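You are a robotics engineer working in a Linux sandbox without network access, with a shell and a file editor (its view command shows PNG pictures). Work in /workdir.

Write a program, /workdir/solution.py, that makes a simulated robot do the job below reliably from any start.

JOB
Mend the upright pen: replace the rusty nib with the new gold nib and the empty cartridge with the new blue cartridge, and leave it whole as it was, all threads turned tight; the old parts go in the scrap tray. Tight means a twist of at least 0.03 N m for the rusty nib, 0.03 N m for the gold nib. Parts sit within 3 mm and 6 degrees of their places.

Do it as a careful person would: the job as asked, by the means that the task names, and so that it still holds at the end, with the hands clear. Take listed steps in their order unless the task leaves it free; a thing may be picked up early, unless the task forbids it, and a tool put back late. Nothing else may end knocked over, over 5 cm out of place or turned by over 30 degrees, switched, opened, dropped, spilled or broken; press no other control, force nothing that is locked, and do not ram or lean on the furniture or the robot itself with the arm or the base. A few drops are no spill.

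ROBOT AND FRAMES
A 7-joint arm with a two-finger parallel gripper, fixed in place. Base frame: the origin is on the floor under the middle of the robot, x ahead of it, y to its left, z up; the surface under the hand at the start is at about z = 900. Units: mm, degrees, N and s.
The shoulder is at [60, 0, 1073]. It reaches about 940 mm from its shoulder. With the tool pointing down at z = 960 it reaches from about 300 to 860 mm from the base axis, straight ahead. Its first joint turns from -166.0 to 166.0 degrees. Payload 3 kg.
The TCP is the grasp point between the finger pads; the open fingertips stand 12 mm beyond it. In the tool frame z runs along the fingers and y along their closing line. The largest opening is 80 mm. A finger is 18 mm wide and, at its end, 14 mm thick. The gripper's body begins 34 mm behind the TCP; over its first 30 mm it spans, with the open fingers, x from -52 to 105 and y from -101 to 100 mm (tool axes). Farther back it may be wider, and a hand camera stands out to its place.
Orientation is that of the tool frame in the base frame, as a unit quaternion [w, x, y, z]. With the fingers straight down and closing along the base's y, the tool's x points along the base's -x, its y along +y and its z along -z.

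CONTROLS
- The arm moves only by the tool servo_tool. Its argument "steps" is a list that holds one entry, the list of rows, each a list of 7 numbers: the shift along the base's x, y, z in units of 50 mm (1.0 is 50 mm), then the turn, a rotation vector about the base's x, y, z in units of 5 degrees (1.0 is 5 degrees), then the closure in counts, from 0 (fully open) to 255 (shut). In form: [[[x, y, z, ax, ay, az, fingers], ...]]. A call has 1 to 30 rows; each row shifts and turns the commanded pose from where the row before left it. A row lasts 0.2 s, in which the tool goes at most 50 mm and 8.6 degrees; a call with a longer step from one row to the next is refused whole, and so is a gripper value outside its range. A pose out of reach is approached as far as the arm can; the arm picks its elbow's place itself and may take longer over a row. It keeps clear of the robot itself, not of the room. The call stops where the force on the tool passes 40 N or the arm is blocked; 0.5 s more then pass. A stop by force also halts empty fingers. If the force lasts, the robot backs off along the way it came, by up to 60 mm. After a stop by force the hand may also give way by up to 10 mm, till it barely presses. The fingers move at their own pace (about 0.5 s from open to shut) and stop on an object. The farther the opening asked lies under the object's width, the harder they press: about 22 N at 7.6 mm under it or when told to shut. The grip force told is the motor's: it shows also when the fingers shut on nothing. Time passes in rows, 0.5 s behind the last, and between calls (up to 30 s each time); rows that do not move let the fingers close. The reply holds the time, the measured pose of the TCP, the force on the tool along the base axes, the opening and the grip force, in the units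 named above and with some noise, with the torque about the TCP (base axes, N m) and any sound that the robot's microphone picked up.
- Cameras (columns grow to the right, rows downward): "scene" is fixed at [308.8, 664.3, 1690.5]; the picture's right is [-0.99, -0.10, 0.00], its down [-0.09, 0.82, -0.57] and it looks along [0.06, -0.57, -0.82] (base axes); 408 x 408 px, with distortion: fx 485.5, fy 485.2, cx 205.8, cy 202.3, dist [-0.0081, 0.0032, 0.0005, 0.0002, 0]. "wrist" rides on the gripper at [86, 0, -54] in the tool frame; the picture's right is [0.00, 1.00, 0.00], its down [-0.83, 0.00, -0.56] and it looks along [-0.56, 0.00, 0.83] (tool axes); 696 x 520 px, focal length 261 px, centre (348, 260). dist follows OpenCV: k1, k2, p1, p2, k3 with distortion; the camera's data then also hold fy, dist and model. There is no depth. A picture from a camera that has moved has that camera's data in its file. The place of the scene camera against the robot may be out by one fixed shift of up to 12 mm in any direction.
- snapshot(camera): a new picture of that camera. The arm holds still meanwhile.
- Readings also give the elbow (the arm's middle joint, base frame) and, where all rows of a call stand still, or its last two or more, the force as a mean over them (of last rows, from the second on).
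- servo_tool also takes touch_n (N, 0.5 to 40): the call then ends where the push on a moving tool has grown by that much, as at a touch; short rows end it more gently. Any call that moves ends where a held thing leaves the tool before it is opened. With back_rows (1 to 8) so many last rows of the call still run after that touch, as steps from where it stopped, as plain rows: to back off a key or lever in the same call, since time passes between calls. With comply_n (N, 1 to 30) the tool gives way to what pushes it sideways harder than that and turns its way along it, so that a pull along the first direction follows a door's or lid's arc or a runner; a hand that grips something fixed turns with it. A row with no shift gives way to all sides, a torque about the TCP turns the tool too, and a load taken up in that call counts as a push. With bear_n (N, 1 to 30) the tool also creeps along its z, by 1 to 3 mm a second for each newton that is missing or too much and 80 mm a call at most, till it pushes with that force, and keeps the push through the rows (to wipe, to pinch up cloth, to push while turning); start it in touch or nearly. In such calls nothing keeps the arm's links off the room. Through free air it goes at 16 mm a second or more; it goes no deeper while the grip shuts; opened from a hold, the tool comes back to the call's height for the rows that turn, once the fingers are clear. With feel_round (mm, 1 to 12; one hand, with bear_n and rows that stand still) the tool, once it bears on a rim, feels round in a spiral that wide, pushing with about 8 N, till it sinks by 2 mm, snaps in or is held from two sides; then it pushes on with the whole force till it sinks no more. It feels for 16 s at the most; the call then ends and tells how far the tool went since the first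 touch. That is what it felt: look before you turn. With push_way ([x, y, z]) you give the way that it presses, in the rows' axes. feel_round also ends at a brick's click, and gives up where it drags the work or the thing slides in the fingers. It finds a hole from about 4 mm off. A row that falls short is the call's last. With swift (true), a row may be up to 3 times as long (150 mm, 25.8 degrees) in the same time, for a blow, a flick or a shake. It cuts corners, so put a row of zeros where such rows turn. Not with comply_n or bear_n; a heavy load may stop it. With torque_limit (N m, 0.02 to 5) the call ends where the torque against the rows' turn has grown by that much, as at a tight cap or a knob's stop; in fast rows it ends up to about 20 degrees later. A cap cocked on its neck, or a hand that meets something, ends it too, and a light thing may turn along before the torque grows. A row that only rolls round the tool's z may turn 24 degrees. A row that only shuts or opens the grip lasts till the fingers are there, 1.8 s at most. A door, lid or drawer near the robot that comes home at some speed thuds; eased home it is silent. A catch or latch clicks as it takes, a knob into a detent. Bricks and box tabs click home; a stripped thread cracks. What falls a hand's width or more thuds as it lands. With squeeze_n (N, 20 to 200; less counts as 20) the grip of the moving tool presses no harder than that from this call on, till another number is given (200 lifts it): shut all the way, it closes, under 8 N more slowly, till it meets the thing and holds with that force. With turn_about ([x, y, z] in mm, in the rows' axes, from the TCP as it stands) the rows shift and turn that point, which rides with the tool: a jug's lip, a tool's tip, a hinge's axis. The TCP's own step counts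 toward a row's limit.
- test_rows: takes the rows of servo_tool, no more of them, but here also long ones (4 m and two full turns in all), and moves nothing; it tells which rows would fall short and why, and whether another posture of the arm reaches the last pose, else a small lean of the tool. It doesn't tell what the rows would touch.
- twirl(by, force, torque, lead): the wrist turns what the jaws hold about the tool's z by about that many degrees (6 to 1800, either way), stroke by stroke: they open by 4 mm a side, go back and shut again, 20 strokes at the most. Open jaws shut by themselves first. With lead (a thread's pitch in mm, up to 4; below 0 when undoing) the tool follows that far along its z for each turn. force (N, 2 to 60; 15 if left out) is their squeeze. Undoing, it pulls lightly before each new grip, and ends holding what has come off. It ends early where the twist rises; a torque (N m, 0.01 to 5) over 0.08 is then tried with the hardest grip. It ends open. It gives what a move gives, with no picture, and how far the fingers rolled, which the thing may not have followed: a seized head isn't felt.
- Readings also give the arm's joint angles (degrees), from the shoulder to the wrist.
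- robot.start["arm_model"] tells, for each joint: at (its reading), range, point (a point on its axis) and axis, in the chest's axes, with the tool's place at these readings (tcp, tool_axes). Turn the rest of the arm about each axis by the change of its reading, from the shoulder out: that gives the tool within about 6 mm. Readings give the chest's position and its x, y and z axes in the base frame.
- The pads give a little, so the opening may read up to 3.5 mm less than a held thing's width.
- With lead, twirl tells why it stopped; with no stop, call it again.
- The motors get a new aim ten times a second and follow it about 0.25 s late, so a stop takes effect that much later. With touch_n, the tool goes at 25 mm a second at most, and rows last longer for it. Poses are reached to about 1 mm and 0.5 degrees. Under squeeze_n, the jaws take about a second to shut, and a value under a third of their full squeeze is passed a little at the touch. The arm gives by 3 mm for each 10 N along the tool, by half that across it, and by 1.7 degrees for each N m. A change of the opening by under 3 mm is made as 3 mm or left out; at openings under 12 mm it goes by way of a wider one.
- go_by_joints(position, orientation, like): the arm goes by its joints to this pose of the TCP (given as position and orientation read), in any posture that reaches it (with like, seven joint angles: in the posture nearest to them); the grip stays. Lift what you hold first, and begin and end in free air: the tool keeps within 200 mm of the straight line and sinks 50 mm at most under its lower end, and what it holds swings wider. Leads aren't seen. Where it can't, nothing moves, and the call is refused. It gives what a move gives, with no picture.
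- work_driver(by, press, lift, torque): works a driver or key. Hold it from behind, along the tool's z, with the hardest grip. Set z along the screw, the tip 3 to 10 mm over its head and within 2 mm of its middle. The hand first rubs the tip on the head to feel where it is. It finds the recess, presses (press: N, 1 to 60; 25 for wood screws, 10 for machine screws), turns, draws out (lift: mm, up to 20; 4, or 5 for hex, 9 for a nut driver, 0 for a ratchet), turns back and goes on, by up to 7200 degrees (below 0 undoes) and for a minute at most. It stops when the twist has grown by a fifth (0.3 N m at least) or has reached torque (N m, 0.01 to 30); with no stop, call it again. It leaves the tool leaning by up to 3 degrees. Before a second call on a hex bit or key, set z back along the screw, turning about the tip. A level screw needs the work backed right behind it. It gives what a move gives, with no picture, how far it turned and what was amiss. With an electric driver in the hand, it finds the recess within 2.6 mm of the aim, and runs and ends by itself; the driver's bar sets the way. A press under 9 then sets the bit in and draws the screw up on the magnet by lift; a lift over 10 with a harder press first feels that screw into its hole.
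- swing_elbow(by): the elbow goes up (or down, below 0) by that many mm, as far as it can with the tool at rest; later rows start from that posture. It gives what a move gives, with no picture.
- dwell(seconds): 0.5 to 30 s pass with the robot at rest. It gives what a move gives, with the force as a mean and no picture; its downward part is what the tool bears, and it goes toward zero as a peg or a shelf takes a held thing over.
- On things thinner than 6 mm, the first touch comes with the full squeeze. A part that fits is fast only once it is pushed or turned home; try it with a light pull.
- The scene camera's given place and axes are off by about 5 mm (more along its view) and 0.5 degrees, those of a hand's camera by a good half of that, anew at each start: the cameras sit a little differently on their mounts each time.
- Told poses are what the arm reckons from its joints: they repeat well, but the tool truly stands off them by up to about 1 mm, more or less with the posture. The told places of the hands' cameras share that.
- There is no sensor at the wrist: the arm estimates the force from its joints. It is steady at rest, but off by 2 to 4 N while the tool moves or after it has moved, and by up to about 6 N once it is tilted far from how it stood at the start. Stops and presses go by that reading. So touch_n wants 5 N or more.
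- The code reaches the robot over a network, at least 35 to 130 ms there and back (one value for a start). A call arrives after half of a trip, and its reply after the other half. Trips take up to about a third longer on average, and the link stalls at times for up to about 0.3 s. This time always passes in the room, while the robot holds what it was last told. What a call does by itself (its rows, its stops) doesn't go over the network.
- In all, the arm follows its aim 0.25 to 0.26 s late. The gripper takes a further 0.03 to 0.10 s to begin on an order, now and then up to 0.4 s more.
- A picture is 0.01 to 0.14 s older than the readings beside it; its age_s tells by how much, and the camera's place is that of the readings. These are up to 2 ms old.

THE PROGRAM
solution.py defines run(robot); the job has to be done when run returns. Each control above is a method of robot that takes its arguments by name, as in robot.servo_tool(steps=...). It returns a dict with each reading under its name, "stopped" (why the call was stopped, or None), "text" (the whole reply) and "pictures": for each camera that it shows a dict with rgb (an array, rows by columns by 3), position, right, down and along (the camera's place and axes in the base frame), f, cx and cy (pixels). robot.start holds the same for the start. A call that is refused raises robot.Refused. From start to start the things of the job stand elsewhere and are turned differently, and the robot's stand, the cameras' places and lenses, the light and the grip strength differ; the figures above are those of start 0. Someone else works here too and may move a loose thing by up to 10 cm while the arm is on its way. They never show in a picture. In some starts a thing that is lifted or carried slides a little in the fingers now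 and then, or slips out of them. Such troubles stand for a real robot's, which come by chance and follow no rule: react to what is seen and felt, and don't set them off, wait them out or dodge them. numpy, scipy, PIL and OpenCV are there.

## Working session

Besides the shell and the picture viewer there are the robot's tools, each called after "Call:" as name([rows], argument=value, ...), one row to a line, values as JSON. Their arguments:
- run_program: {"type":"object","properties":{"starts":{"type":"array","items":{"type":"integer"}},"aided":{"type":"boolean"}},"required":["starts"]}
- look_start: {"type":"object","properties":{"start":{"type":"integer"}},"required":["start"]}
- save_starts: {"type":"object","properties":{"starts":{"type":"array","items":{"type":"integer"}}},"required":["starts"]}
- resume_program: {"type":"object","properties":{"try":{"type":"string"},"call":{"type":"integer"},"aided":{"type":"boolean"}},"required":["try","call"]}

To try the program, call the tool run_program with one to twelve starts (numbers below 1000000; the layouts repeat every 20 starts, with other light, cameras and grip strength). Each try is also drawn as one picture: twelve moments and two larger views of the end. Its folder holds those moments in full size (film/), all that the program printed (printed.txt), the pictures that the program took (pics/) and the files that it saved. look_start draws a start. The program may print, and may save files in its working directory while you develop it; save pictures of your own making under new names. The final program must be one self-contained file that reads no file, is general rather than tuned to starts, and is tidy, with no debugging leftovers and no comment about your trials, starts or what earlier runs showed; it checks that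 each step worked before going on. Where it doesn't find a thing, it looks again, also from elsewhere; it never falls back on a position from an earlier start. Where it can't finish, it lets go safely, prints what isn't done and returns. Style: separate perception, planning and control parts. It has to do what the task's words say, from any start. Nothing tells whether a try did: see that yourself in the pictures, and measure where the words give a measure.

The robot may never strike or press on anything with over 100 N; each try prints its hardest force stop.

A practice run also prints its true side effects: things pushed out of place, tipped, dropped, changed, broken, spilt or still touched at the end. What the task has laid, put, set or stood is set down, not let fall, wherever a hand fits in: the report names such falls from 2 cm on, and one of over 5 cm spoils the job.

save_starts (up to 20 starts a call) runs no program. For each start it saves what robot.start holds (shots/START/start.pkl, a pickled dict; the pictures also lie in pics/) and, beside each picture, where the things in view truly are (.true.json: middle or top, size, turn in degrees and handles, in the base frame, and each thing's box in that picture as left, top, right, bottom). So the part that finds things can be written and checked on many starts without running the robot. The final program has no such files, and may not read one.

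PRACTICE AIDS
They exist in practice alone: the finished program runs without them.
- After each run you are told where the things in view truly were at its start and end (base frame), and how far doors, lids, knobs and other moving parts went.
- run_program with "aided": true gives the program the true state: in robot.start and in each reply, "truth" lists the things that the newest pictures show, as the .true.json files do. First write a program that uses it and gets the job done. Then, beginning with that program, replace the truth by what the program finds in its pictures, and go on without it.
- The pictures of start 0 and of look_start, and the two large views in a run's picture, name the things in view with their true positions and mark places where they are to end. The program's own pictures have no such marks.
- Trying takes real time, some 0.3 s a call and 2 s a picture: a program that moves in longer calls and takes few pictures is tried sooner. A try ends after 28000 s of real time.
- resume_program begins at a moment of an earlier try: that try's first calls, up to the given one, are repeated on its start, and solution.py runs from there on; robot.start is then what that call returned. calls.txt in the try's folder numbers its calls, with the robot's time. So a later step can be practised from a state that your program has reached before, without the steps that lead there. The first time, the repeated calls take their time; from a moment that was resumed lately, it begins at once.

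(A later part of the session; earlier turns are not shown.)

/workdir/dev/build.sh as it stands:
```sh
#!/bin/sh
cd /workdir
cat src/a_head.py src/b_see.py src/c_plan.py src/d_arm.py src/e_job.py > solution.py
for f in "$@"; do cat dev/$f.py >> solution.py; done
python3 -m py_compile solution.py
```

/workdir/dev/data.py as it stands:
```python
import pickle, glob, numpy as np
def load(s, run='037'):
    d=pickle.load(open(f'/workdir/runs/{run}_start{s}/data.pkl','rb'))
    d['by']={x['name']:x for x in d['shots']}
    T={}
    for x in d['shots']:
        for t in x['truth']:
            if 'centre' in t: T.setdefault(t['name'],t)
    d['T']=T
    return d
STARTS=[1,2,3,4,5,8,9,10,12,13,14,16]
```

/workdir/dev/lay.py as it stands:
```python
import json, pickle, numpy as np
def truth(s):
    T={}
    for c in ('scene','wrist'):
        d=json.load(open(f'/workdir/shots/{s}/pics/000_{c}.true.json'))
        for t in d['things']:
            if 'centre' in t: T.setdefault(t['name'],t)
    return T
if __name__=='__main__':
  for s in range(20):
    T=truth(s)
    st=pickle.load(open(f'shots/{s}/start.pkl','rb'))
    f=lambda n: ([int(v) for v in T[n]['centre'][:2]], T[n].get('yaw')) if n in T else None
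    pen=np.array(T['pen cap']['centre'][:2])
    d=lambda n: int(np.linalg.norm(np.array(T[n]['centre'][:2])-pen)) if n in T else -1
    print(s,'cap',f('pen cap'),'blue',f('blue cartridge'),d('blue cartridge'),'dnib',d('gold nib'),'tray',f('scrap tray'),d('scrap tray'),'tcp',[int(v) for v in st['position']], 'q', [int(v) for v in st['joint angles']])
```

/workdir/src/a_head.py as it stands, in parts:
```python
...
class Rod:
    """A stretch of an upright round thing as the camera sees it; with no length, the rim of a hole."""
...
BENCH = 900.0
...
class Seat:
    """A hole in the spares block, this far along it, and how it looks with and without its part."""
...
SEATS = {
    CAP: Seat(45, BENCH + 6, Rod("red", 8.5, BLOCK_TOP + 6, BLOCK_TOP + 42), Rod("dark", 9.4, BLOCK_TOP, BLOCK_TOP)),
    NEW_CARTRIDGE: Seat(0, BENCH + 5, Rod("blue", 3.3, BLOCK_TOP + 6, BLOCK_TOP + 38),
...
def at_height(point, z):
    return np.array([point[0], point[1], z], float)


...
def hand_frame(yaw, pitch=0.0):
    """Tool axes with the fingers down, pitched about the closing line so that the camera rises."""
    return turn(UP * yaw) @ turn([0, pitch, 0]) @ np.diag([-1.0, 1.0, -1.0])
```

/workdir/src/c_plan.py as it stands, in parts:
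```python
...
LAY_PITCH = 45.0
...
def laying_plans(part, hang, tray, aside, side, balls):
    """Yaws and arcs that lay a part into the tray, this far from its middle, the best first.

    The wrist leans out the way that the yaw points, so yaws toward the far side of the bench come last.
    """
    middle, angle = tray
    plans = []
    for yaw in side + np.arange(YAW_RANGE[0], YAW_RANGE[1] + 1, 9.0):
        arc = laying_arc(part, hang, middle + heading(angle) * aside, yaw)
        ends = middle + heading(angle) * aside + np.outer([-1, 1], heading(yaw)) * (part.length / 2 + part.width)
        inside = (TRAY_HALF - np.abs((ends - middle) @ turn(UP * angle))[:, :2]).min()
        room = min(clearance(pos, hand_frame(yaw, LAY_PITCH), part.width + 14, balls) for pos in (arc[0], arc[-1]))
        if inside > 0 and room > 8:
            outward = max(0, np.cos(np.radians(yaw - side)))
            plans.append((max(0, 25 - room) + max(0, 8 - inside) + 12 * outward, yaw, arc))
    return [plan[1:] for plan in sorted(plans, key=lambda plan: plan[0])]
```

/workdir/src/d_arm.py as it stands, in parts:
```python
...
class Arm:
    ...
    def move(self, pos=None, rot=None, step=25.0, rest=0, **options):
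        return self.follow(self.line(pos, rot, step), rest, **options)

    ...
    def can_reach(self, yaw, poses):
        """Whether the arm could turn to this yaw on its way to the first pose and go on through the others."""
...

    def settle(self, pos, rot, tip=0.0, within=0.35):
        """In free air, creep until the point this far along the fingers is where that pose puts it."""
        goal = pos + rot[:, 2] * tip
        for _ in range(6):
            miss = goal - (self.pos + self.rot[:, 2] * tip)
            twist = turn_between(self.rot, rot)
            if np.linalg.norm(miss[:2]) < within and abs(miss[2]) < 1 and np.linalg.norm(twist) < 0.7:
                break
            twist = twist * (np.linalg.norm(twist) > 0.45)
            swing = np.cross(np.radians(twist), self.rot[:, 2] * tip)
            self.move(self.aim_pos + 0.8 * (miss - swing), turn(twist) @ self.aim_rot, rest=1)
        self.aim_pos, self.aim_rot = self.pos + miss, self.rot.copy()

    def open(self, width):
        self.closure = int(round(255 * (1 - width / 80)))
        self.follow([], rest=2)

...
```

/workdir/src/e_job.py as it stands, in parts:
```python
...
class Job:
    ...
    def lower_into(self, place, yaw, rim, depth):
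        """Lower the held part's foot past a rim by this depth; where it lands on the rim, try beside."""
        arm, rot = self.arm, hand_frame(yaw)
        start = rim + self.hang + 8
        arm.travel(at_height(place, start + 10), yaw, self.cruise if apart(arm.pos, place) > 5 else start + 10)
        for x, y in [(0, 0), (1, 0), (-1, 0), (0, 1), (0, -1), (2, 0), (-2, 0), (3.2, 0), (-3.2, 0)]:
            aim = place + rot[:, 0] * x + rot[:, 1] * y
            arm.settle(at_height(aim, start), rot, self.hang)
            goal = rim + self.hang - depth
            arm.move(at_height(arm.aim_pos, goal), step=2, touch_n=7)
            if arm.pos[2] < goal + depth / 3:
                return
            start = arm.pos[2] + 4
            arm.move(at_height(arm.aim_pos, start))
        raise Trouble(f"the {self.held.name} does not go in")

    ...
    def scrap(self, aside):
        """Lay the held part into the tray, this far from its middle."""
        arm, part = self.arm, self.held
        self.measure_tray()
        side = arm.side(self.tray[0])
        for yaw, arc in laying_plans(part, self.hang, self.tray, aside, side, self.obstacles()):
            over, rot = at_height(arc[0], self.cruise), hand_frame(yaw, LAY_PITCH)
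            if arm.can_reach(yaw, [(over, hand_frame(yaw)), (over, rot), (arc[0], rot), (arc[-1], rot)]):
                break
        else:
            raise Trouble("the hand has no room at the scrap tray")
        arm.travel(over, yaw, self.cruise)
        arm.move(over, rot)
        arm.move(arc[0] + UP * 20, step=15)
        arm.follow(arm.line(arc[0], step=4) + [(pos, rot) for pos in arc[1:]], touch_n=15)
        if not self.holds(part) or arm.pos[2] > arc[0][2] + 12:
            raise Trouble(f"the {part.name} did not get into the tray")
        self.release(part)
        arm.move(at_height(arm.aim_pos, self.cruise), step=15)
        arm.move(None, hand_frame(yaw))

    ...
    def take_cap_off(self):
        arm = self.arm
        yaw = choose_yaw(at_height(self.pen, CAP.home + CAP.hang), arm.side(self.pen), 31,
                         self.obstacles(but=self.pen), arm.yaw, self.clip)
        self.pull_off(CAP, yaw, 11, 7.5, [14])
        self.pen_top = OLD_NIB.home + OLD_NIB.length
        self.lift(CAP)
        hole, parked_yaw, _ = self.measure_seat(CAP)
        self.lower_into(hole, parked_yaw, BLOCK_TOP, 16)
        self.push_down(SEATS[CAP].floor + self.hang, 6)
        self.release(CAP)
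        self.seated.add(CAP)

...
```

```bash
cd /workdir && cat src/b_see.py
```

```text
# ---------------------------------------------------------------------------------------------
# Perception
# ---------------------------------------------------------------------------------------------

def ramp(value, low, high):
    return np.clip((value - low) / (high - low), 0, 1)


def grid(centre, reach, step):
    """Places on the floor plane in a square round a point."""
    x, y = np.meshgrid(*[np.arange(-reach, reach + 1e-6, step)] * 2)
    return np.column_stack([x.ravel() + centre[0], y.ravel() + centre[1], np.zeros(x.size)])


def ring(radius, z, count=12):
    return np.array([heading(angle) * radius + UP * z for angle in np.arange(count) * 360 / count])


class View:
    """One picture and its camera. mount is the camera's shift and turn off its told place."""

    def __init__(self, picture, mount=None):
        self.mount = np.zeros(6) if mount is None else mount
        self.origin = np.array(picture["position"], float)
        self.axes = np.column_stack([picture["right"], picture["down"], picture["along"]])
        self.focal, self.centre = picture["f"], np.array([picture["cx"], picture["cy"]])
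        rgb = cv2.GaussianBlur(picture["rgb"].astype(np.float32), (0, 0), 0.7)
        red, green, blue = np.log(rgb + 6).transpose(2, 0, 1)
        self.maps = {
            "green": rgb[..., 1].copy(),
            "dark": -green,
            "warm": red - blue,
            "red": ramp(red - green, 0.55, 0.8) * ramp(blue - green, -0.8, -0.5),
            "blue": ramp(blue - np.maximum(red, green), 0.2, 0.55),
            "gold": ramp(green - blue, 0.65, 0.95),
            "tint": np.hypot(red - green, blue - green),
        }

    def project(self, points, mount=None):
        """Pixels of points; NaN for points behind the camera."""
        mount = self.mount if mount is None else mount
        local = ((points - self.origin) @ self.axes - mount[:3]) @ turn(mount[3:])
        depth = np.where(local[..., 2:] > 10, local[..., 2:], np.nan)
        return self.centre + self.focal * local[..., :2] / depth

    def at(self, name, pixels):
        """A map's values at pixels; NaN outside the picture."""
        flat = np.nan_to_num(pixels.reshape(-1, 2), nan=-9.0) - 0.5
        values = map_coordinates(self.maps[name], flat.T[::-1], order=1, cval=np.nan)
        return values.reshape(pixels.shape[:-1])

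    def sample(self, name, points):
        return self.at(name, self.project(points))

    def across(self, points):
        """Level directions square to the lines of sight."""
        way = np.cross(UP, points - self.origin)
        return way / (np.linalg.norm(way, axis=-1, keepdims=True) + 1e-9)


def mean_seen(values, least=0.5):
    """Mean over the first axis of what is in the picture; NaN where too little is."""
    values = np.asarray(values)
    seen = np.isfinite(values)
    mean = np.nansum(values, axis=0) / np.maximum(seen.sum(axis=0), 1)
    return np.where(seen.mean(axis=0) >= least, mean, np.nan)


def rod_score(view, rod, places):
    """How well a rod or a hole stands out from what is beside it, at each place; 1 at best."""
    if rod.low == rod.high:
        inside, beside = (mean_seen(view.sample(rod.colour, places + ring(radius, rod.low, 8)[:, None]), 1)
                          for radius in (rod.radius / 2, rod.radius + 4))
        return np.clip(inside - beside, -1, 1)
    aside = view.across(places) * (1.6 * rod.radius + 3)
    axis = places + UP * np.linspace(rod.low, rod.high, 8)[:, None, None]
    beside = np.maximum(view.sample(rod.colour, axis + aside), view.sample(rod.colour, axis - aside))
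    return mean_seen(np.clip(view.sample(rod.colour, axis) - beside, -1, 1), 0.9)


def spot_pen(views, near, reach):
    """The capped pen: a red bar that rises from a dark stand."""
    places = grid(near, reach, min(4, reach / 20))
    whole = Rod("red", 8, STAND_TOP + 4, CAP.home + CAP.length - 2)
    scores = np.nan_to_num(mean_seen([rod_score(view, whole, places) for view in views]))
    places, scores = places[scores > 0.3], scores[scores > 0.3]
    stand, bench = (mean_seen([mean_seen(view.sample("dark", places + points[:, None])) for view in views])
                    for points in (ring(24, STAND_TOP), ring(75, BENCH)))
    scores = np.nan_to_num(scores * ramp(stand - bench, 0.1, 0.5))
    return places[scores.argmax()] if np.any(scores > 0.3) else None


def spot_block(views, looks, near, reach, pen):
    """Middle and direction of the spares block, from the view that shows its row of seats best.

    looks pairs each seat's distance along the block with the rod that shows there.
    """
    step, found, least = 2.0, None, 0.5
    places = grid(near, reach, step)
    size = int(np.sqrt(len(places)))
    for view in views:
        maps = [np.nan_to_num(rod_score(view, rod, places) * (apart(places, pen) > 40)).reshape(size, size)
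                for _, rod in looks]
        for angle in range(0, 360, 3):
            shifts = [np.rint(-heading(angle)[1::-1] * along / step).astype(int) for along, _ in looks]
            scores = np.mean([np.roll(scores, shift, (0, 1)) for scores, shift in zip(maps, shifts)], axis=0)
            if scores.max() > least:
                found, least = (places[scores.argmax()], heading(angle)), scores.max()
    return found


def outline(rod, place, radius, view):
    """Points on a rod's two sides, or on its rim if it has no length, with their outward and along directions."""
    if rod.low == rod.high:
        out = ring(1, 0, 32)
        return at_height(place, rod.low) + out * radius, out, np.cross(UP, out)
    toward = view.origin[:2] - place[:2]
    angle = np.degrees(np.arccos(min(1, radius / np.linalg.norm(toward))))
    out = np.repeat([heading(bearing(toward) + angle), heading(bearing(toward) - angle)], 14, axis=0)
    heights = np.tile(np.linspace(rod.low, rod.high, 14), 2)
    return at_height(place, 0) + out * radius + UP * heights[:, None], out, np.tile(UP, (28, 1))


def find_edges(view, points, out, along, window, mount):
    """Near each point of a dark thing's outline, the pixel where the picture brightens outward."""
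    pixels = view.project(points, mount)
    tangent = view.project(points + along, mount) - pixels
    tangent /= np.linalg.norm(tangent, axis=1, keepdims=True)
    normal = tangent[:, ::-1] * [1, -1]
    normal *= np.sign(np.sum(normal * (view.project(points + out, mount) - pixels), axis=1))[:, None]
    steps = np.arange(-window - 1, window + 1.01, 0.125)
    profile = np.mean([view.at("green", (pixels + tangent * k)[:, None] + normal[:, None] * steps[:, None])
                       for k in (-1, 0, 1)], axis=0)
    rise = np.nan_to_num(profile[:, 16:] - profile[:, :-16])
    contrast = rise / np.nan_to_num(profile[:, :-16] + 15, nan=1)
    steps = steps[8:-8]
    near_peak = np.abs(steps - steps[contrast.argmax(axis=1)][:, None]) < 1.5
    offset = steps[np.where(near_peak, rise, 0).argmax(axis=1)]
    found = (contrast.max(axis=1) > 0.15) & (np.abs(offset) < window)
    return pixels + normal * offset[:, None], normal, found


def fit_rods(views, rods, places, calibrate=False):
    """Fit a rigid group of dark upright rods, first guessed at places, to the edges in several views.

    Returns their places and the least share of a rod's outline that was seen where the fit puts it.
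    With calibrate, the camera's mount, which the views share, is corrected too.
    """
    mount = views[0].mount
    start = np.concatenate([mount, places[0][:2], [0], [rod.radius for rod in rods]])
    leeway = np.array(([3] * 3 + [0.3] * 3 if calibrate else [1e-3] * 6) + [20, 20, 10] + [0.3] * len(rods))
    pairs = [(k, view) for k in range(len(rods)) for view in views]

    def place(values, k):
        return at_height(values[6:8], 0) + turn(UP * values[8]) @ (places[k] - places[0])

    def model(values, k, view):
        return outline(rods[k], place(values, k), values[9 + k], view)

    def misses(values):
        return [np.where(found, np.sum(normal * (edge - view.project(model(values, k, view)[0], values[:6])), axis=1),
                         np.nan) for (k, view), (edge, normal, found) in zip(pairs, edges)]

    values = start
    for window in (10, 6, 3, 2) if calibrate else (6, 3, 2):
        edges = [find_edges(view, *model(values, k, view), window, values[:6]) for k, view in pairs]
        values = start + leeway * least_squares(
            lambda x: np.concatenate([np.nan_to_num(np.concatenate(misses(start + leeway * x))), x]),
            (values - start) / leeway, loss="soft_l1", f_scale=window / 6).x
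    share = np.array([np.mean(np.abs(miss) < 1) for miss in misses(values)]).reshape(len(rods), -1).mean(axis=1).min()
    if calibrate and share > 0.5:
        mount[:] = values[:6]
    return [place(values, k) for k in range(len(rods))], share


def spot_tray(views, near, reach):
    """Middle and long direction of the grey tray on the wooden bench."""
    step = 3.0
    places = grid(near, reach, step)
    greys = []
    for view in views:
        pixels = view.project(places + UP * (TRAY_FLOOR + 4))
        pixels[pixels[:, 1] > FINGERTIP_ROW] = np.nan
        warm, dark, tint = (view.at(name, pixels) for name in ("warm", "dark", "tint"))
        greys.append(ramp(np.nanmedian(warm) - warm, 0.15, 0.3) * (1 - ramp(tint, 0.25, 0.35))
                     * (1 - ramp(dark - np.nanmedian(dark), 0.9, 1.3)))
    grey = np.nan_to_num(mean_seen(greys, 0.01)).reshape(int(np.sqrt(len(places))), -1)
    cells = grid((0, 0), 105, step)
    angles, scores = range(0, 180, 3), []
    for angle in angles:
        beyond = (np.abs(cells @ turn(UP * angle))[:, :2] - TRAY_HALF).max(axis=1)
        inside, round_it = beyond < 4, (beyond > 7) & (beyond < 22)
        kernel = (inside / inside.sum() - round_it / round_it.sum()).reshape(int(np.sqrt(len(cells))), -1)
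        scores.append(cv2.filter2D(grey, -1, kernel, borderType=cv2.BORDER_CONSTANT).ravel())
    k, cell = np.unravel_index(np.argmax(scores), np.shape(scores))
    return (places[cell], angles[k]) if scores[k][cell] > 0.6 else None


def spot_clip(views, cap, foot):
    """Direction in which the gold clip stands out from an upright cap whose foot is at this height."""
    ways = ring(1, 0, 72)
    scores = []
    for view in views:
        gold = mean_seen([view.sample("gold", cap + ways * 11 + UP * (foot + z)) for z in range(36, 62, 3)])
        scores.append(np.where(ways @ heading(bearing(view.origin - cap)) > -0.2, gold, np.nan))
    scores = np.nan_to_num(mean_seen(scores, 0.01))
    return bearing(scores ** 4 @ ways) if scores.max() > 0.3 else None


def band_height(view, pen, axis=UP):
    """Height at which the barrel's red gives way to its gold band, with the pen leaning along axis."""
    heights = np.arange(STAND_TOP + 12, MOUTH + 40, 0.25)
    front = at_height(pen, PIVOT) + axis * (heights - PIVOT)[:, None] + heading(bearing(view.origin - pen)) * 6.5
    red = mean_seen([view.sample("red", front + view.across(front) * aside) for aside in (-3, -1.5, 0, 1.5, 3)])
    red = np.nan_to_num(red) > 0.5
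    ends = np.flatnonzero(red[:-4] & ~red[1:-3] & ~red[4:])
    return heights[ends[0]] if len(ends) else np.inf
```

```bash
cd /workdir && head -120 runs/038_start1/trace.txt | cut -c1-260
```

```text
> survey
  > find_pen
    < spot_pen [430.0, 354.1, 0.0]
    #1 servo t 3.6 [312.0, 242.1, 1230.2] F [-1.2, -1.1, 0.3] w 80.1
    #2 go_by t 5.3 [312.8, 242.1, 1229.7] F [-2.7, 0.0, 0.4] w 80.1
    #3 snap [312.8, 242.1, 1229.7] blue cartridge [373, 480, 941] y-84.0 t0; gold nib [368, 525, 957] y-84.0 t0; pen cap [419, 360, 1017] y-90.0 t0; pen barrel [420, 360, 943] y-90.0 t0; scrap tray [420, 210, 909] y-90.0 t0; spares block [373, 480, 915] y-84.0
    < spot_pen [418.8, 356.1, 0.0]
    #4 servo t 9.3 [418.5, 356.1, 1082.8] F [-0.85, 0.56, 0.24] w 80.1
    #5 snap [418.5, 356.1, 1082.8] 
    #6 servo t 13.2 [418.4, 356.1, 1082.7] F [-2.23, 0.43, 0.33] w 80.1
    #7 snap [418.4, 356.1, 1082.7] 
    #8 servo t 17.1 [418.6, 355.8, 1082.5] F [-2.03, -0.81, -0.07] w 80.1
    #9 snap [418.6, 355.8, 1082.5] 
    #10 servo t 20.9 [418.3, 356.1, 1082.8] F [-0.63, 0.32, 0.08] w 80.1
    #11 snap [418.3, 356.1, 1082.8] 
    < spot_pen [418.8, 360.6, 0.0]
    < fit_rods [[[419.7, 360.1, 0.0],[419.7, 360.1, 0.0]],0.74]
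    < spot_clip -179.83
  < find_pen [V,V,V,V]
  > find_block [V,V,V,V] [419.7, 360.1, 0.0]
    < spot_block [[375.7, 482.1, 0.0],[0.1, -1.0, 0.0]]
    #12 servo t 26.7 [375.4, 482.6, 1082.3] F [-0.88, -1.34, 0.6] w 80.1
    #13 snap [375.4, 482.6, 1082.3] 
    #14 servo t 30.6 [375.4, 482.3, 1082.3] F [-1.19, -0.76, 1.43] w 80.1
    #15 snap [375.4, 482.3, 1082.3] 
    #16 servo t 34.4 [375.7, 482.1, 1082.4] F [-2.06, -0.2, -0.28] w 80.1
    #17 snap [375.7, 482.1, 1082.4] 
    #18 servo t 38.2 [375.4, 481.9, 1082.5] F [-0.84, 0.65, 0.42] w 80.1
    #19 snap [375.4, 481.9, 1082.5] 
    < spot_block [[369.7, 476.1, 0.0],[0.3, -1.0, 0.0]]
    < fit_rods [[[377.6, 434.9, 0.0],[372.6, 479.6, 0.0],[367.6, 524.3, 0.0]],0.94]
  > find_tray [V,V,V,V] [419.7, 360.1, 0.0]
    < spot_tray [[419.7, 204.1, 0.0],87]
> take_cap_off
  < choose_yaw -23.98
  > pull_off cap -23.98 11 7.50 [14]
    > grip cap [419.7, 360.1, 1040.0] -23.98
      #20 servo t 40.7 [375.4, 481.9, 1082.5] F [-0.83, 0.7, 0.38] w 31.5
      #21 servo t 43.1 [419.4, 359.9, 1076.8] F [-0.9, -0.6, 2.2] w 31.5
      #22 servo t 45.3 [419.9, 360.0, 1040.7] F [-0.5, -0.8, 2.2] w 31.5
      #23 servo t 47.0 [419.9, 360.0, 1040.7] F [-0.43, -0.86, 2.18] w 16.1
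    < grip True
    > lean 11 4 7.50
      #24 servo t 48.6 [422.9, 367.3, 1040.5] F [0.23, -2.07, 1.24] w 16.1
      #25 servo t 49.8 [423.5, 367.9, 1040.4] F [0.32, -3.64, 0.5] w 16.1
      #26 servo t 50.9 [423.9, 368.2, 1040.4] F [-1.01, -7.27, 0.78] w 16.1
      #27 servo t 52.1 [423.9, 368.4, 1040.5] F [-3.46, -11.1, 3.42] w 16.1
      #28 servo t 53.2 [424.3, 368.7, 1040.4] F [-6.65, -14.3, 4.76] w 16.1
    < lean 7.00
      #29 snap [424.3, 368.7, 1040.4] pen cap [422, 367, 1017] y-91.0 t5; pen barrel [421, 361, 943] y-91.0 t4
    < band 971.75
    #30 servo t 54.7 [425.1, 372.6, 1052.1] F [-2.2, -4.6, -1.8] w 16.1 heard: pop
      #31 snap [425.1, 372.6, 1052.1] pen cap [422, 369, 1029] y-92.0 t8; rusty nib [422, 365, 1008] y-91.0 t4; pen barrel [421, 361, 944] y-92.0 t4
    < band 971.75
    > straighten
      #32 servo t 56.5 [419.3, 359.7, 1055.0] F [-0.8, 1.8, 0.1] w 16.1
  > lift cap
    #33 servo t 58.3 [419.0, 359.3, 1125.7] F [-1.3, 0.6, -1.0] w 16.1
  > measure_seat cap
    < choose_yaw -27.15
    #34 servo t 61.7 [377.2, 434.7, 1125.5] F [-0.01, -0.99, 1.76] w 16.1
    #35 snap [377.2, 434.7, 1125.5] pen cap [377, 433, 1102] y-15.0 t1; rusty nib [420, 360, 1008] y-92.0 t0; pen barrel [420, 360, 943] y-93.0 t0
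    #36 servo t 65.1 [377.0, 435.0, 1126.0] F [-0.9, 0.4, 0.5] w 16.1
    #37 snap [377.0, 435.0, 1126.0] pen cap [376, 434, 1103] y-94.0 t1
    < fit_rods [[[377.9, 434.9, 0.0]],1.00]
  < measure_seat [[377.9, 434.9, 0.0],-27.15,[V,V]]
  > lower_into [377.9, 434.9, 0.0] -27.15 930.00 16
    #38 servo t 67.4 [377.7, 435.1, 1008.8] F [-1.08, 1.24, 1.49] w 16.1
    #39 servo t 68.4 [377.6, 434.9, 1000.1] F [-1.0, 1.3, 1.4] w 16.1
    #40 servo t 69.3 [377.8, 434.0, 998.7] F [-0.9, 1.6, 1.2] w 16.1
    #41 servo t 70.3 [378.0, 434.9, 997.7] F [-0.6, 0.6, 1.5] w 16.1
    #42 servo t 73.5 [377.9, 434.8, 977.9] F [-1.7, 0.3, 3.2] w 16.1 stopped in row 12: the force on the tool changed by as much as was asked; the commanded pose now lies on the row's line, as far al
  > push_down 966.00 6
    #43 servo t 74.8 [377.8, 434.8, 977.9] F [-1.4, 0.5, 2.6] w 16.1 stopped in row 4: the force on the tool changed by as much as was asked; the commanded pose now lies on the row's line, as far alo
  > release cap
    #44 servo t 76.0 [377.8, 434.8, 977.9] F [-1.39, 0.51, 1.97] w 31.1
> unscrew_old_nib
  > measure_barrel -29.98
    #45 servo t 79.9 [420.3, 359.3, 1068.3] F [-1.37, 1.86, 0.9] w 31.1
    #46 snap [420.3, 359.3, 1068.3] pen cap [377, 435, 955] y-95.0 t0
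    #47 servo t 83.3 [420.1, 359.6, 1068.3] F [-1.29, 0.72, 0.26] w 31.1
    #48 snap [420.1, 359.6, 1068.3] 
    < fit_rods [[[419.8, 359.6, 0.0]],0.91]
  > grip rusty nib [419.8, 359.6, 1008.5] -29.98
    #49 servo t 84.7 [420.0, 359.6, 1068.3] F [-1.28, 0.68, 0.27] w 26.2
    #50 servo t 86.2 [420.3, 359.6, 1062.5] F [-0.96, 0.74, 1.64] w 26.2
    #51 servo t 89.0 [420.3, 359.4, 1007.9] F [-1.1, 0.7, 1.3] w 26.2
    #52 servo t 89.9 [420.3, 359.5, 1009.3] F [-1.2, 0.6, 0.6] w 26.2
    #53 servo t 90.9 [419.2, 359.4, 1008.0] F [-0.6, 0.5, 0.8] w 26.2
    #54 servo t 91.9 [420.4, 359.4, 1009.0] F [-1.1, 0.1, 0.2] w 26.2
    #55 servo t 92.9 [419.1, 359.4, 1008.1] F [-0.7, 0.0, 0.4] w 26.2
    #56 servo t 93.9 [420.5, 359.3, 1008.1] F [-1.4, -0.3, 0.4] w 26.2
    #57 servo t 94.8 [420.6, 360.3, 1009.2] F [-1.6, 0.1, -0.1] w 26.2
    #58 servo t 96.4 [420.2, 360.2, 1009.0] F [-1.22, 0.29, 0.09] w 11.9
  < grip True
    #59 snap [420.2, 360.2, 1009.0] 
  < band 971.25
  > lean 7 4 8
    #60 servo t 98.0 [422.6, 365.2, 1009.0] F [-3.62, -1.31, -0.44] w 11.9
    #61 servo t 99.2 [422.6, 365.6, 1009.0] F [-4.83, -3.91, -0.55] w 11.9
    #62 servo t 100.3 [423.0, 366.0, 1009.1] F [-7.77, -7.5, 2.9] w 11.9
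  < lean 5.50
  #63 servo t 104.1 [423.4, 365.8, 1009.3] F [-5.2, -5.7, 2.1] w 11.5
  > straighten
    #64 servo t 105.5 [420.2, 359.1, 1009.3] F [-1.2, 1.5, 2.0] w 11.5
  > regrip rusty nib -240.00 1009.17
    #65 servo t 106.6 [419.7, 359.0, 1009.0] F [-1.02, 1.09, -0.25] w 25.5
    #66 servo t 109.4 [419.4, 359.3, 1009.1] F [-1.1, 1.4, 1.8] w 25.5
    #67 servo t 110.4 [419.4, 359.3, 1009.1] F [-1.1, 1.4, 1.6] w 25.5
    #68 servo t 111.3 [420.4, 359.0, 1008.9] F [-1.6, 1.4, 1.6] w 25.5
    #69 servo t 112.3 [419.4, 360.1, 1009.1] F [-1.2, 0.6, 1.6] w 25.5
    #70 servo t 113.2 [420.4, 359.3, 1008.9] F [-1.7, 1.1, 1.2] w 25.5
    #71 servo t 114.2 [419.2, 360.1, 1010.1] F [-1.3, 0.6, 0.7] w 25.5
    #72 servo t 115.2 [420.4, 359.3, 1008.9] F [-2.0, 1.0, 0.7] w 25.5
    #73 servo t 116.8 [420.4, 359.3, 1009.0] F [-2.13, 0.91, 0.89] w 12.2
  > lean 7 5.50 8
    #74 servo t 118.3 [423.9, 365.1, 1009.0] F [-3.44, -4.94, 2.15] w 12.2
    #75 servo t 119.7 [424.1, 365.3, 1008.9] F [-6.66, -8.13, 2.61] w 12.2
  < lean 6.25
  #76 servo t 123.5 [422.7, 365.1, 1009.5] F [-10.0, -9.8, 5.1] w 11.9
```

View /workdir/runs/038_start1/film.png

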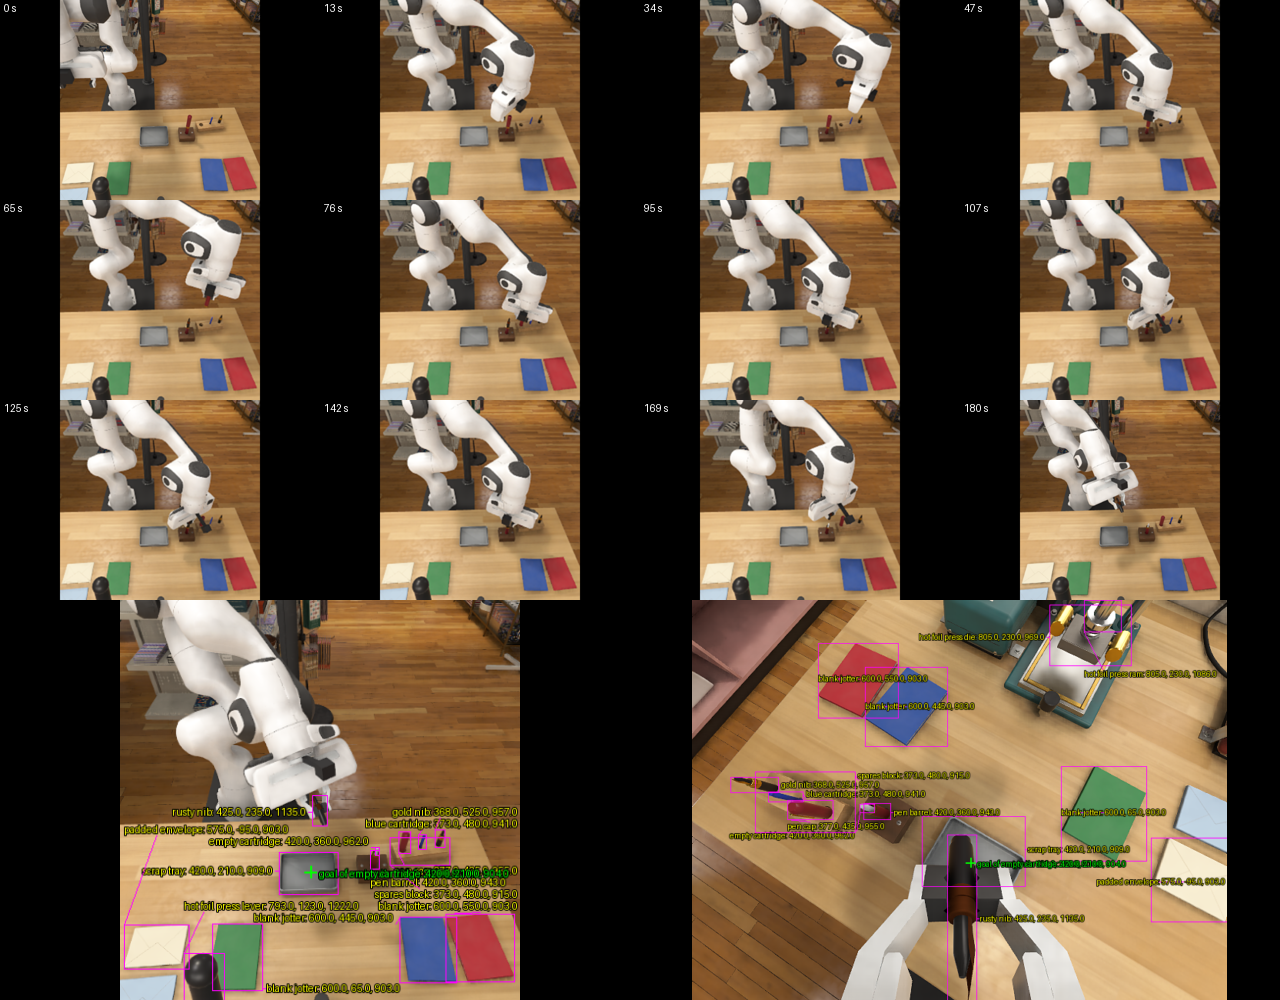

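```bash
cd /workdir && cat dev/kin.py && cat dev/src.py && python3 -c "
import pickle
s=pickle.load(open('shots/1/start.pkl','rb'))
print(s['arm_model'])
" && grep -n "108\|107" runs/038_start1/calls.txt | cut -c1-400 | tail -5
```

```text
import pickle, numpy as np
from scipy.spatial.transform import Rotation as Rot
class Kin:
    def __init__(s, st):
        m=st['arm_model']; s.at=np.array(m['at']); c=np.array(st['chest position'])
        s.P=np.array(m['point'])+c; s.A=np.array(m['axis']); s.A/=np.linalg.norm(s.A,axis=1)[:,None]; s.tcp=np.array(m['tcp'])+c; s.T=np.array(m['tool_axes']).T
    def fk(s,q):
        R=np.eye(3); t=np.zeros(3); P=[];A=[]
        for i in range(7):
            P.append(R@s.P[i]+t); A.append(R@s.A[i])
            Ri=Rot.from_rotvec(s.A[i]*(q[i]-s.at[i]),degrees=True).as_matrix()
            t=R@(s.P[i]-Ri@s.P[i])+t; R=R@Ri
        return np.array(P),np.array(A),R@s.tcp+t,R@s.T
    def caps(s,q):
        P,A,p,T=s.fk(q); w=P[4]; a=A[4]; y=A[5]
        C={'upper':(P[0],P[2],62),'elbow':(P[3]-A[3]*60,P[3]+A[3]*60,65),'fore':(w-384*a,w-260*a,60),'f2':(w-260*a,w-190*a+70*y,45),'plate':(w-200*a+85*y,w+85*y,35),'wrist':(w-10*y,w+75*y,55),
           'l7':(P[6]-A[6]*130,P[6]+A[6]*0,50),'hand':(p-T[:,2]*70-T[:,1]*70,p-T[:,2]*70+T[:,1]*70,40),'cam':(p-T[:,2]*60,p-T[:,2]*60+T[:,0]*90,30),'fing':(p,p-T[:,2]*50,30)}
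        return C
    def gap(s,q):
        best=(1e9,'')
        for n,(a,b,r) in s.caps(q).items():
            pts=a+(b-a)*np.linspace(0,1,15)[:,None]
            d=np.linalg.norm(pts[:,:2]-[-165,172],axis=1).min()-r-25
            best=min(best,(d,n))
            h=np.hypot(np.maximum(0,np.linalg.norm(pts[:,:2]-[-165,172],axis=1)-95),np.maximum(0,np.abs(pts[:,2]-1555)-40)).min()-r
            best=min(best,(h,n+'/head'))
        return int(best[0]),best[1]
import sys,os,pickle,time; sys.path.insert(0,'/workdir/dev')
from data import *
from lay import truth
for f in ('a_head','b_see'): exec(compile(open(f'/workdir/src/{f}.py').read(),f,'exec'))
ALL=sorted(map(int,os.listdir('/workdir/shots')))
{'at': [-0.67, -30.93, -1.92, 121.54, -0.96, 89.39, -2.31], 'range': [[-164.0, 164.0], [-99.0, 99.0], [-164.0, 164.0], [6.0, 174.0], [-164.0, 164.0], [-33.0, 179.0], [-209.0, 119.0]], 'point': [[60.0, 0.0, 0.0], [60.0, 0.0, 0.0], [-102.4, 1.9, 271.1], [-31.7, -1.7, 313.4], [352.8, -18.6, 391.8], [352.8, -18.6, 391.8], [440.7, -22.1, 284.8]], 'axis': [[0.0, 0.0, 1.0], [0.0117, 0.9999, 0.0], [-0.514, 0.006, 0.8578], [0.0405, 0.999, 0.0172], [0.9991, -0.0403, -0.0108], [0.0403, 0.9992, 0.0005], [-0.0001, 0.0005, -1.0]], 'slides': [False, False, False, False, False, False, False], 'tcp': [440.7, -22.1, 184.8], 'tool_axes': [[-1.0, -0.0001, 0.0001], [-0.0001, 1.0, 0.0005], [-0.0001, 0.0005, -1.0]]}
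107:107 173.2 s servo_tool
108:108 175.0 s servo_tool
```

```bash
cd /workdir && python3 - <<'E'
import json,glob
for s in range(20):
    t=json.load(open(glob.glob(f'shots/{s}/pics/*scene*.true.json')[0]))
    t=t if isinstance(t,list) else t.get('things',t)
    d={x['name']:x for x in t}
    def f(n):
        x=d.get(n); 
        return None if x is None else (x.get('centre') or x.get('middle'), x.get('yaw', x.get('turn')))
    print(s,f('pen barrel'),f('scrap tray'),f('spares block'))
E
```

```text
0 ([420.0, 260.0, 943.0], -90.0) ([420.0, 110.0, 909.0], -90.0) None
1 None ([420.0, 210.0, 909.0], -90.0) None
2 ([370.0, 310.0, 943.0], -90.0) ([370.0, 160.0, 909.0], -90.0) None
3 ([370.0, 260.0, 943.0], -90.0) ([392.0, 163.0, 909.0], -175.0) ([387.0, 383.0, 915.0], -74.0)
4 ([520.0, 260.0, 943.0], -90.0) ([520.0, 110.0, 909.0], -90.0) ([477.0, 454.0, 915.0], -65.0)
5 ([470.0, 210.0, 943.0], -90.0) ([470.0, 60.0, 909.0], -90.0) ([341.0, 334.0, 915.0], -90.0)
6 ([420.0, 160.0, 943.0], -90.0) ([420.0, 10.0, 909.0], -90.0) None
7 None (None, -45.0) None
8 None ([290.0, 445.0, 909.0], -45.0) None
9 ([184.0, 481.0, 943.0], -45.0) (None, -45.0) ([43.0, 549.0, 915.0], -16.0)
10 ([420.0, 310.0, 943.0], -90.0) (None, -90.0) ([337.0, 473.0, 915.0], -119.0)
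11 None ([520.0, 160.0, 909.0], -90.0) None
12 ([148.0, 516.0, 943.0], -45.0) ([255.0, 410.0, 909.0], -45.0) None
13 ([370.0, 210.0, 943.0], -90.0) ([370.0, 60.0, 909.0], -90.0) None
14 ([219.0, 516.0, 943.0], -45.0) (None, -45.0) ([106.0, 493.0, 915.0], -72.0)
15 ([219.0, 445.0, 943.0], -45.0) ([325.0, 339.0, 909.0], -45.0) ([105.0, 603.0, 915.0], -73.0)
16 ([370.0, 310.0, 943.0], -90.0) (None, -90.0) ([281.0, 330.0, 915.0], -77.0)
17 ([420.0, 210.0, 943.0], -90.0) ([420.0, 60.0, 909.0], -90.0) ([350.0, 369.0, 915.0], -98.0)
18 ([370.0, 310.0, 943.0], -90.0) (None, -90.0) ([383.0, 484.0, 915.0], -86.0)
19 None ([370.0, 160.0, 909.0], -90.0) None
```

```bash
cd /workdir && python3 - <<'E'
import re
def sub(f,a,b,n=1):
    s=open(f).read(); assert a in s,(f,a); open(f,'w').write(s.replace(a,b) if n==0 else s.replace(a,b,n))
sub('src/a_head.py','CAP: Seat(45, BENCH + 6, Rod("red", 8.5, BLOCK_TOP + 6, BLOCK_TOP + 42), Rod("dark", 9.4, BLOCK_TOP, BLOCK_TOP)),',
 'CAP: Seat(45, BENCH + 18, Rod("red", 8.5, BLOCK_TOP + 6, BLOCK_TOP + 48), Rod("dark", 9.4, BLOCK_TOP, BLOCK_TOP)),')
sub('src/e_job.py','self.lower_into(hole, parked_yaw, BLOCK_TOP, 16)','self.lower_into(hole, parked_yaw, BLOCK_TOP, 8)')
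sub('src/c_plan.py','''    The wrist leans out the way that the yaw points, so yaws toward the far side of the bench come last.
''','''    The wrist leans the way that the yaw points. Sideways is best: toward the robot it runs out of travel,
    and away from it there may be tall things on the bench.
''')
sub('src/c_plan.py','''            outward = max(0, np.cos(np.radians(yaw - side)))
            plans.append((max(0, 25 - room) + max(0, 8 - inside) + 12 * outward, yaw, arc))''',
'''            outward = np.cos(np.radians(yaw - side))
            plans.append((max(0, 25 - room) + max(0, 8 - inside) + max(12 * outward, -40 * outward), yaw, arc))''')
sub('src/e_job.py','''            if arm.can_reach(yaw, [(over, hand_frame(yaw)), (over, rot), (arc[0], rot), (arc[-1], rot)]):''',
'''            steeper = hand_frame(yaw, LAY_PITCH + 8)
            if arm.can_reach(yaw, [(over, hand_frame(yaw)), (over, rot), (arc[0], rot), (arc[-1], steeper)]):''')
sub('src/d_arm.py','def settle(self, pos, rot, tip=0.0, within=0.35):','def settle(self, pos, rot, tip=0.0, within=0.7):')
sub('src/d_arm.py','self.move(self.aim_pos + 0.8 * (miss - swing)','self.move(self.aim_pos + 0.6 * (miss - swing)')
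sub('src/e_job.py','arm.settle(at_height(aim, start), rot, self.hang)','arm.settle(at_height(aim, start), rot, self.hang, within=0.45)')
E
dev/build.sh trace
```

```text
(no output)
```

Call:
run_program(starts=[1,2,8], aided=true)

```text
start 1: the program ran to its end; ended at 516 s after 278 calls; force stops 0; side effects: none; picture: runs/039_start1/film.png
truly, at the start (base frame, mm): blue cartridge middle [373.0, 480.0, 941.0], turned -84.0 degrees; gold nib middle [368.0, 525.0, 957.0], turned -84.0 degrees; pen cap middle [419.0, 360.0, 1017.0], turned -90.0 degrees; scrap tray top [420.0, 210.0, 904.0], turned -90.0 degrees; hot foil press lever middle [793.0, 123.0, 1222.0], turned to -0.0 degrees (shut 0.0, open 65.0); padded envelope middle [575.0, -95.0, 903.0], turned -88.0 degrees; blank jotter middle [600.0, 65.0, 903.0], turned -91.0 degrees; scrap tray middle [420.0, 210.0, 909.0], turned -90.0 degrees; padded envelope middle [675.0, -95.0, 903.0], turned -87.0 degrees
truly, at the end (base frame, mm): pen cap middle [418.0, 360.0, 1017.0], turned -90.0 degrees; rusty nib middle [423.0, 233.0, 910.0], turned 38.0 degrees; empty cartridge middle [423.0, 186.0, 908.0], turned -141.0 degrees; scrap tray top [420.0, 210.0, 904.0], turned -90.0 degrees; pen barrel middle [420.0, 360.0, 943.0], turned 4.0 degrees; spares block middle [372.0, 479.0, 915.0], turned -83.0 degrees; scrap tray middle [420.0, 210.0, 909.0], turned -90.0 degrees; blank jotter middle [600.0, 445.0, 903.0], turned -94.0 degrees; blank jotter middle [600.0, 550.0, 903.0], turned -87.0 degrees; hot foil press ram middle [805.0, 230.0, 1086.0], slid to -0.0 (shut 0.0, open 36.0); blank jotter middle [600.0, 65.0, 903.0], turned -91.0 degrees; hot foil press power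 switch middle [820.0, 420.0, 986.0], turned to -45.0 degrees (shut -45.0, open 45.0); hot foil press die middle [805.0, 230.0, 969.0], slid to -0.0 (shut 0.0, open 18.0); hot foil press lever middle [793.0, 123.0, 1222.0], turned to -0.0 degrees (shut 0.0, open 65.0)
truly, parts that move: hot foil press lever turns from 0 (shut) to 65 (open) degrees: -0 at the start, -0 to -0 on the way, -0 at the end; maker bench drawer one slides from 0 (shut) to 331 (open) mm: 0 at the start, 0 to 0 on the way, 0 at the end; hot foil press ram slides from 0 (shut) to 36 (open) mm: -0 at the start, -0 to -0 on the way, -0 at the end; hot foil press power switch turns from -45 (shut) to 45 (open) degrees: -45 at the start, -45 to -45 on the way, -45 at the end; hot foil press die slides from 0 (shut) to 18 (open) mm: -0 at the start, -0 to -0 on the way, -0 at the end; hot foil press table slides from 0 (shut) to 130 (open) mm: 0 at the start, 0 to 0 on the way, 0 at the end
The pen is mended.

start 2: the program ran to its end; ended at 287 s after 171 calls; force stops 0; side effects: none; picture: runs/039_start2/film.png
truly, at the start (base frame, mm): blue cartridge middle [327.0, 478.0, 941.0], turned -92.0 degrees; gold nib middle [328.0, 523.0, 957.0], turned -92.0 degrees; pen cap middle [369.0, 310.0, 1017.0], turned -90.0 degrees; scrap tray top [370.0, 160.0, 904.0], turned -90.0 degrees; scrap tray middle [370.0, 160.0, 909.0], turned -90.0 degrees; pen barrel middle [370.0, 310.0, 943.0], turned -90.0 degrees; hot foil press lever middle [743.0, 73.0, 1222.0], turned to -0.0 degrees (shut 0.0, open 65.0); blank jotter middle [550.0, 15.0, 903.0], turned -91.0 degrees; hot foil press ram middle [755.0, 180.0, 1086.0], slid to -0.0 (shut 0.0, open 36.0)
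truly, at the end (base frame, mm): blue cartridge middle [449.0, 328.0, 904.0], turned 85.0 degrees; gold nib middle [328.0, 523.0, 957.0], turned -92.0 degrees; pen cap middle [325.0, 434.0, 955.0], turned -111.0 degrees; rusty nib middle [373.0, 177.0, 910.0], turned 37.0 degrees; empty cartridge middle [374.0, 136.0, 908.0], turned -135.0 degrees; scrap tray top [370.0, 160.0, 904.0], turned -90.0 degrees; pen barrel middle [368.0, 309.0, 943.0], turned -110.0 degrees; scrap tray middle [370.0, 160.0, 909.0], turned -90.0 degrees; spares block middle [327.0, 478.0, 915.0], turned -92.0 degrees; blank jotter middle [550.0, 395.0, 903.0], turned -94.0 degrees; blank jotter middle [550.0, 500.0, 903.0], turned -87.0 degrees; maker bench drawer one middle [397.0, 285.0, 750.0], slid to 0.0 (shut 0.0, open 331.0); hot foil press ram middle [755.0, 180.0, 1086.0], slid to -0.0 (shut 0.0, open 36.0); blank jotter middle [550.0, 15.0, 903.0], turned -91.0 degrees; hot foil press power switch middle [770.0, 370.0, 986.0], turned to -45.0 degrees (shut -45.0, open 45.0); hot foil press die middle [755.0, 180.0, 969.0], slid to -0.0 (shut 0.0, open 18.0)
truly, parts that move: hot foil press lever turns from 0 (shut) to 65 (open) degrees: -0 at the start, -0 to -0 on the way, -0 at the end; hot foil press ram slides from 0 (shut) to 36 (open) mm: -0 at the start, -0 to -0 on the way, -0 at the end; maker bench drawer one slides from 0 (shut) to 331 (open) mm: 0 at the start, 0 to 0 on the way, 0 at the end; hot foil press power switch turns from -45 (shut) to 45 (open) degrees: -45 at the start, -45 to -45 on the way, -45 at the end; hot foil press die slides from 0 (shut) to 18 (open) mm: -0 at the start, -0 to -0 on the way, -0 at the end; hot foil press table slides from 0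 (shut) to 130 (open) mm: 0 at the start, 0 to 0 on the way, 0 at the end; maker bench drawer two slides from 0 (shut) to 331 (open) mm: 0 at the start, 0 to 0 on the way, 0 at the end
Stopped: the blue cartridge stands -16.5 mm off its seat. Not done: fitting the blue cartridge, screwing the gold nib tight, putting the cap on.

start 8: the program ran to its end; ended at 476 s after 269 calls; force stops 0; side effects: none; picture: runs/039_start8/film.png
truly, at the start (base frame, mm): blue cartridge middle [56.0, 557.0, 941.0], turned -43.0 degrees; gold nib middle [23.0, 587.0, 957.0], turned -43.0 degrees; pen cap middle [183.0, 551.0, 1017.0], turned -45.0 degrees; scrap tray top [290.0, 445.0, 904.0], turned -45.0 degrees; hot foil press lever middle [615.0, 647.0, 1222.0], turned to -0.0 degrees (shut 0.0, open 65.0); scrap tray middle [290.0, 445.0, 909.0], turned -45.0 degrees; blank jotter middle [520.0, 470.0, 903.0], turned -46.0 degrees
truly, at the end (base frame, mm): pen cap middle [183.0, 550.0, 1017.0], turned -47.0 degrees; rusty nib middle [278.0, 457.0, 910.0], turned -90.0 degrees; empty cartridge middle [310.0, 433.0, 908.0], turned -91.0 degrees; scrap tray top [290.0, 446.0, 904.0], turned -45.0 degrees; pen barrel middle [184.0, 551.0, 943.0], turned -84.0 degrees; spares block middle [56.0, 556.0, 915.0], turned -42.0 degrees; scrap tray middle [290.0, 446.0, 909.0], turned -45.0 degrees; blank jotter middle [251.0, 739.0, 903.0], turned -49.0 degrees; blank jotter middle [177.0, 813.0, 903.0], turned -42.0 degrees; maker bench drawer one middle [220.0, 553.0, 750.0], slid to 0.0 (shut 0.0, open 331.0); hot foil press ram middle [548.0, 732.0, 1086.0], slid to -0.0 (shut 0.0, open 36.0); blank jotter middle [520.0, 470.0, 903.0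], turned -46.0 degrees; hot foil press power switch middle [424.0, 877.0, 986.0], turned to -45.0 degrees (shut -45.0, open 45.0); hot foil press die middle [548.0, 732.0, 969.0], slid to -0.0 (shut 0.0, open 18.0)
truly, parts that move: hot foil press lever turns from 0 (shut) to 65 (open) degrees: -0 at the start, -0 to -0 on the way, -0 at the end; maker bench drawer one slides from 0 (shut) to 331 (open) mm: 0 at the start, 0 to 0 on the way, 0 at the end; hot foil press ram slides from 0 (shut) to 36 (open) mm: -0 at the start, -0 to -0 on the way, -0 at the end; hot foil press power switch turns from -45 (shut) to 45 (open) degrees: -45 at the start, -45 to -45 on the way, -45 at the end; hot foil press die slides from 0 (shut) to 18 (open) mm: -0 at the start, -0 to -0 on the way, -0 at the end; hot foil press table slides from 0 (shut) to 130 (open) mm: 0 at the start, 0 to 0 on the way, 0 at the end; maker bench drawer two slides from 0 (shut) to 331 (open) mm: 0 at the start, 0 to 0 on the way, 0 at the end
The pen is mended.
```

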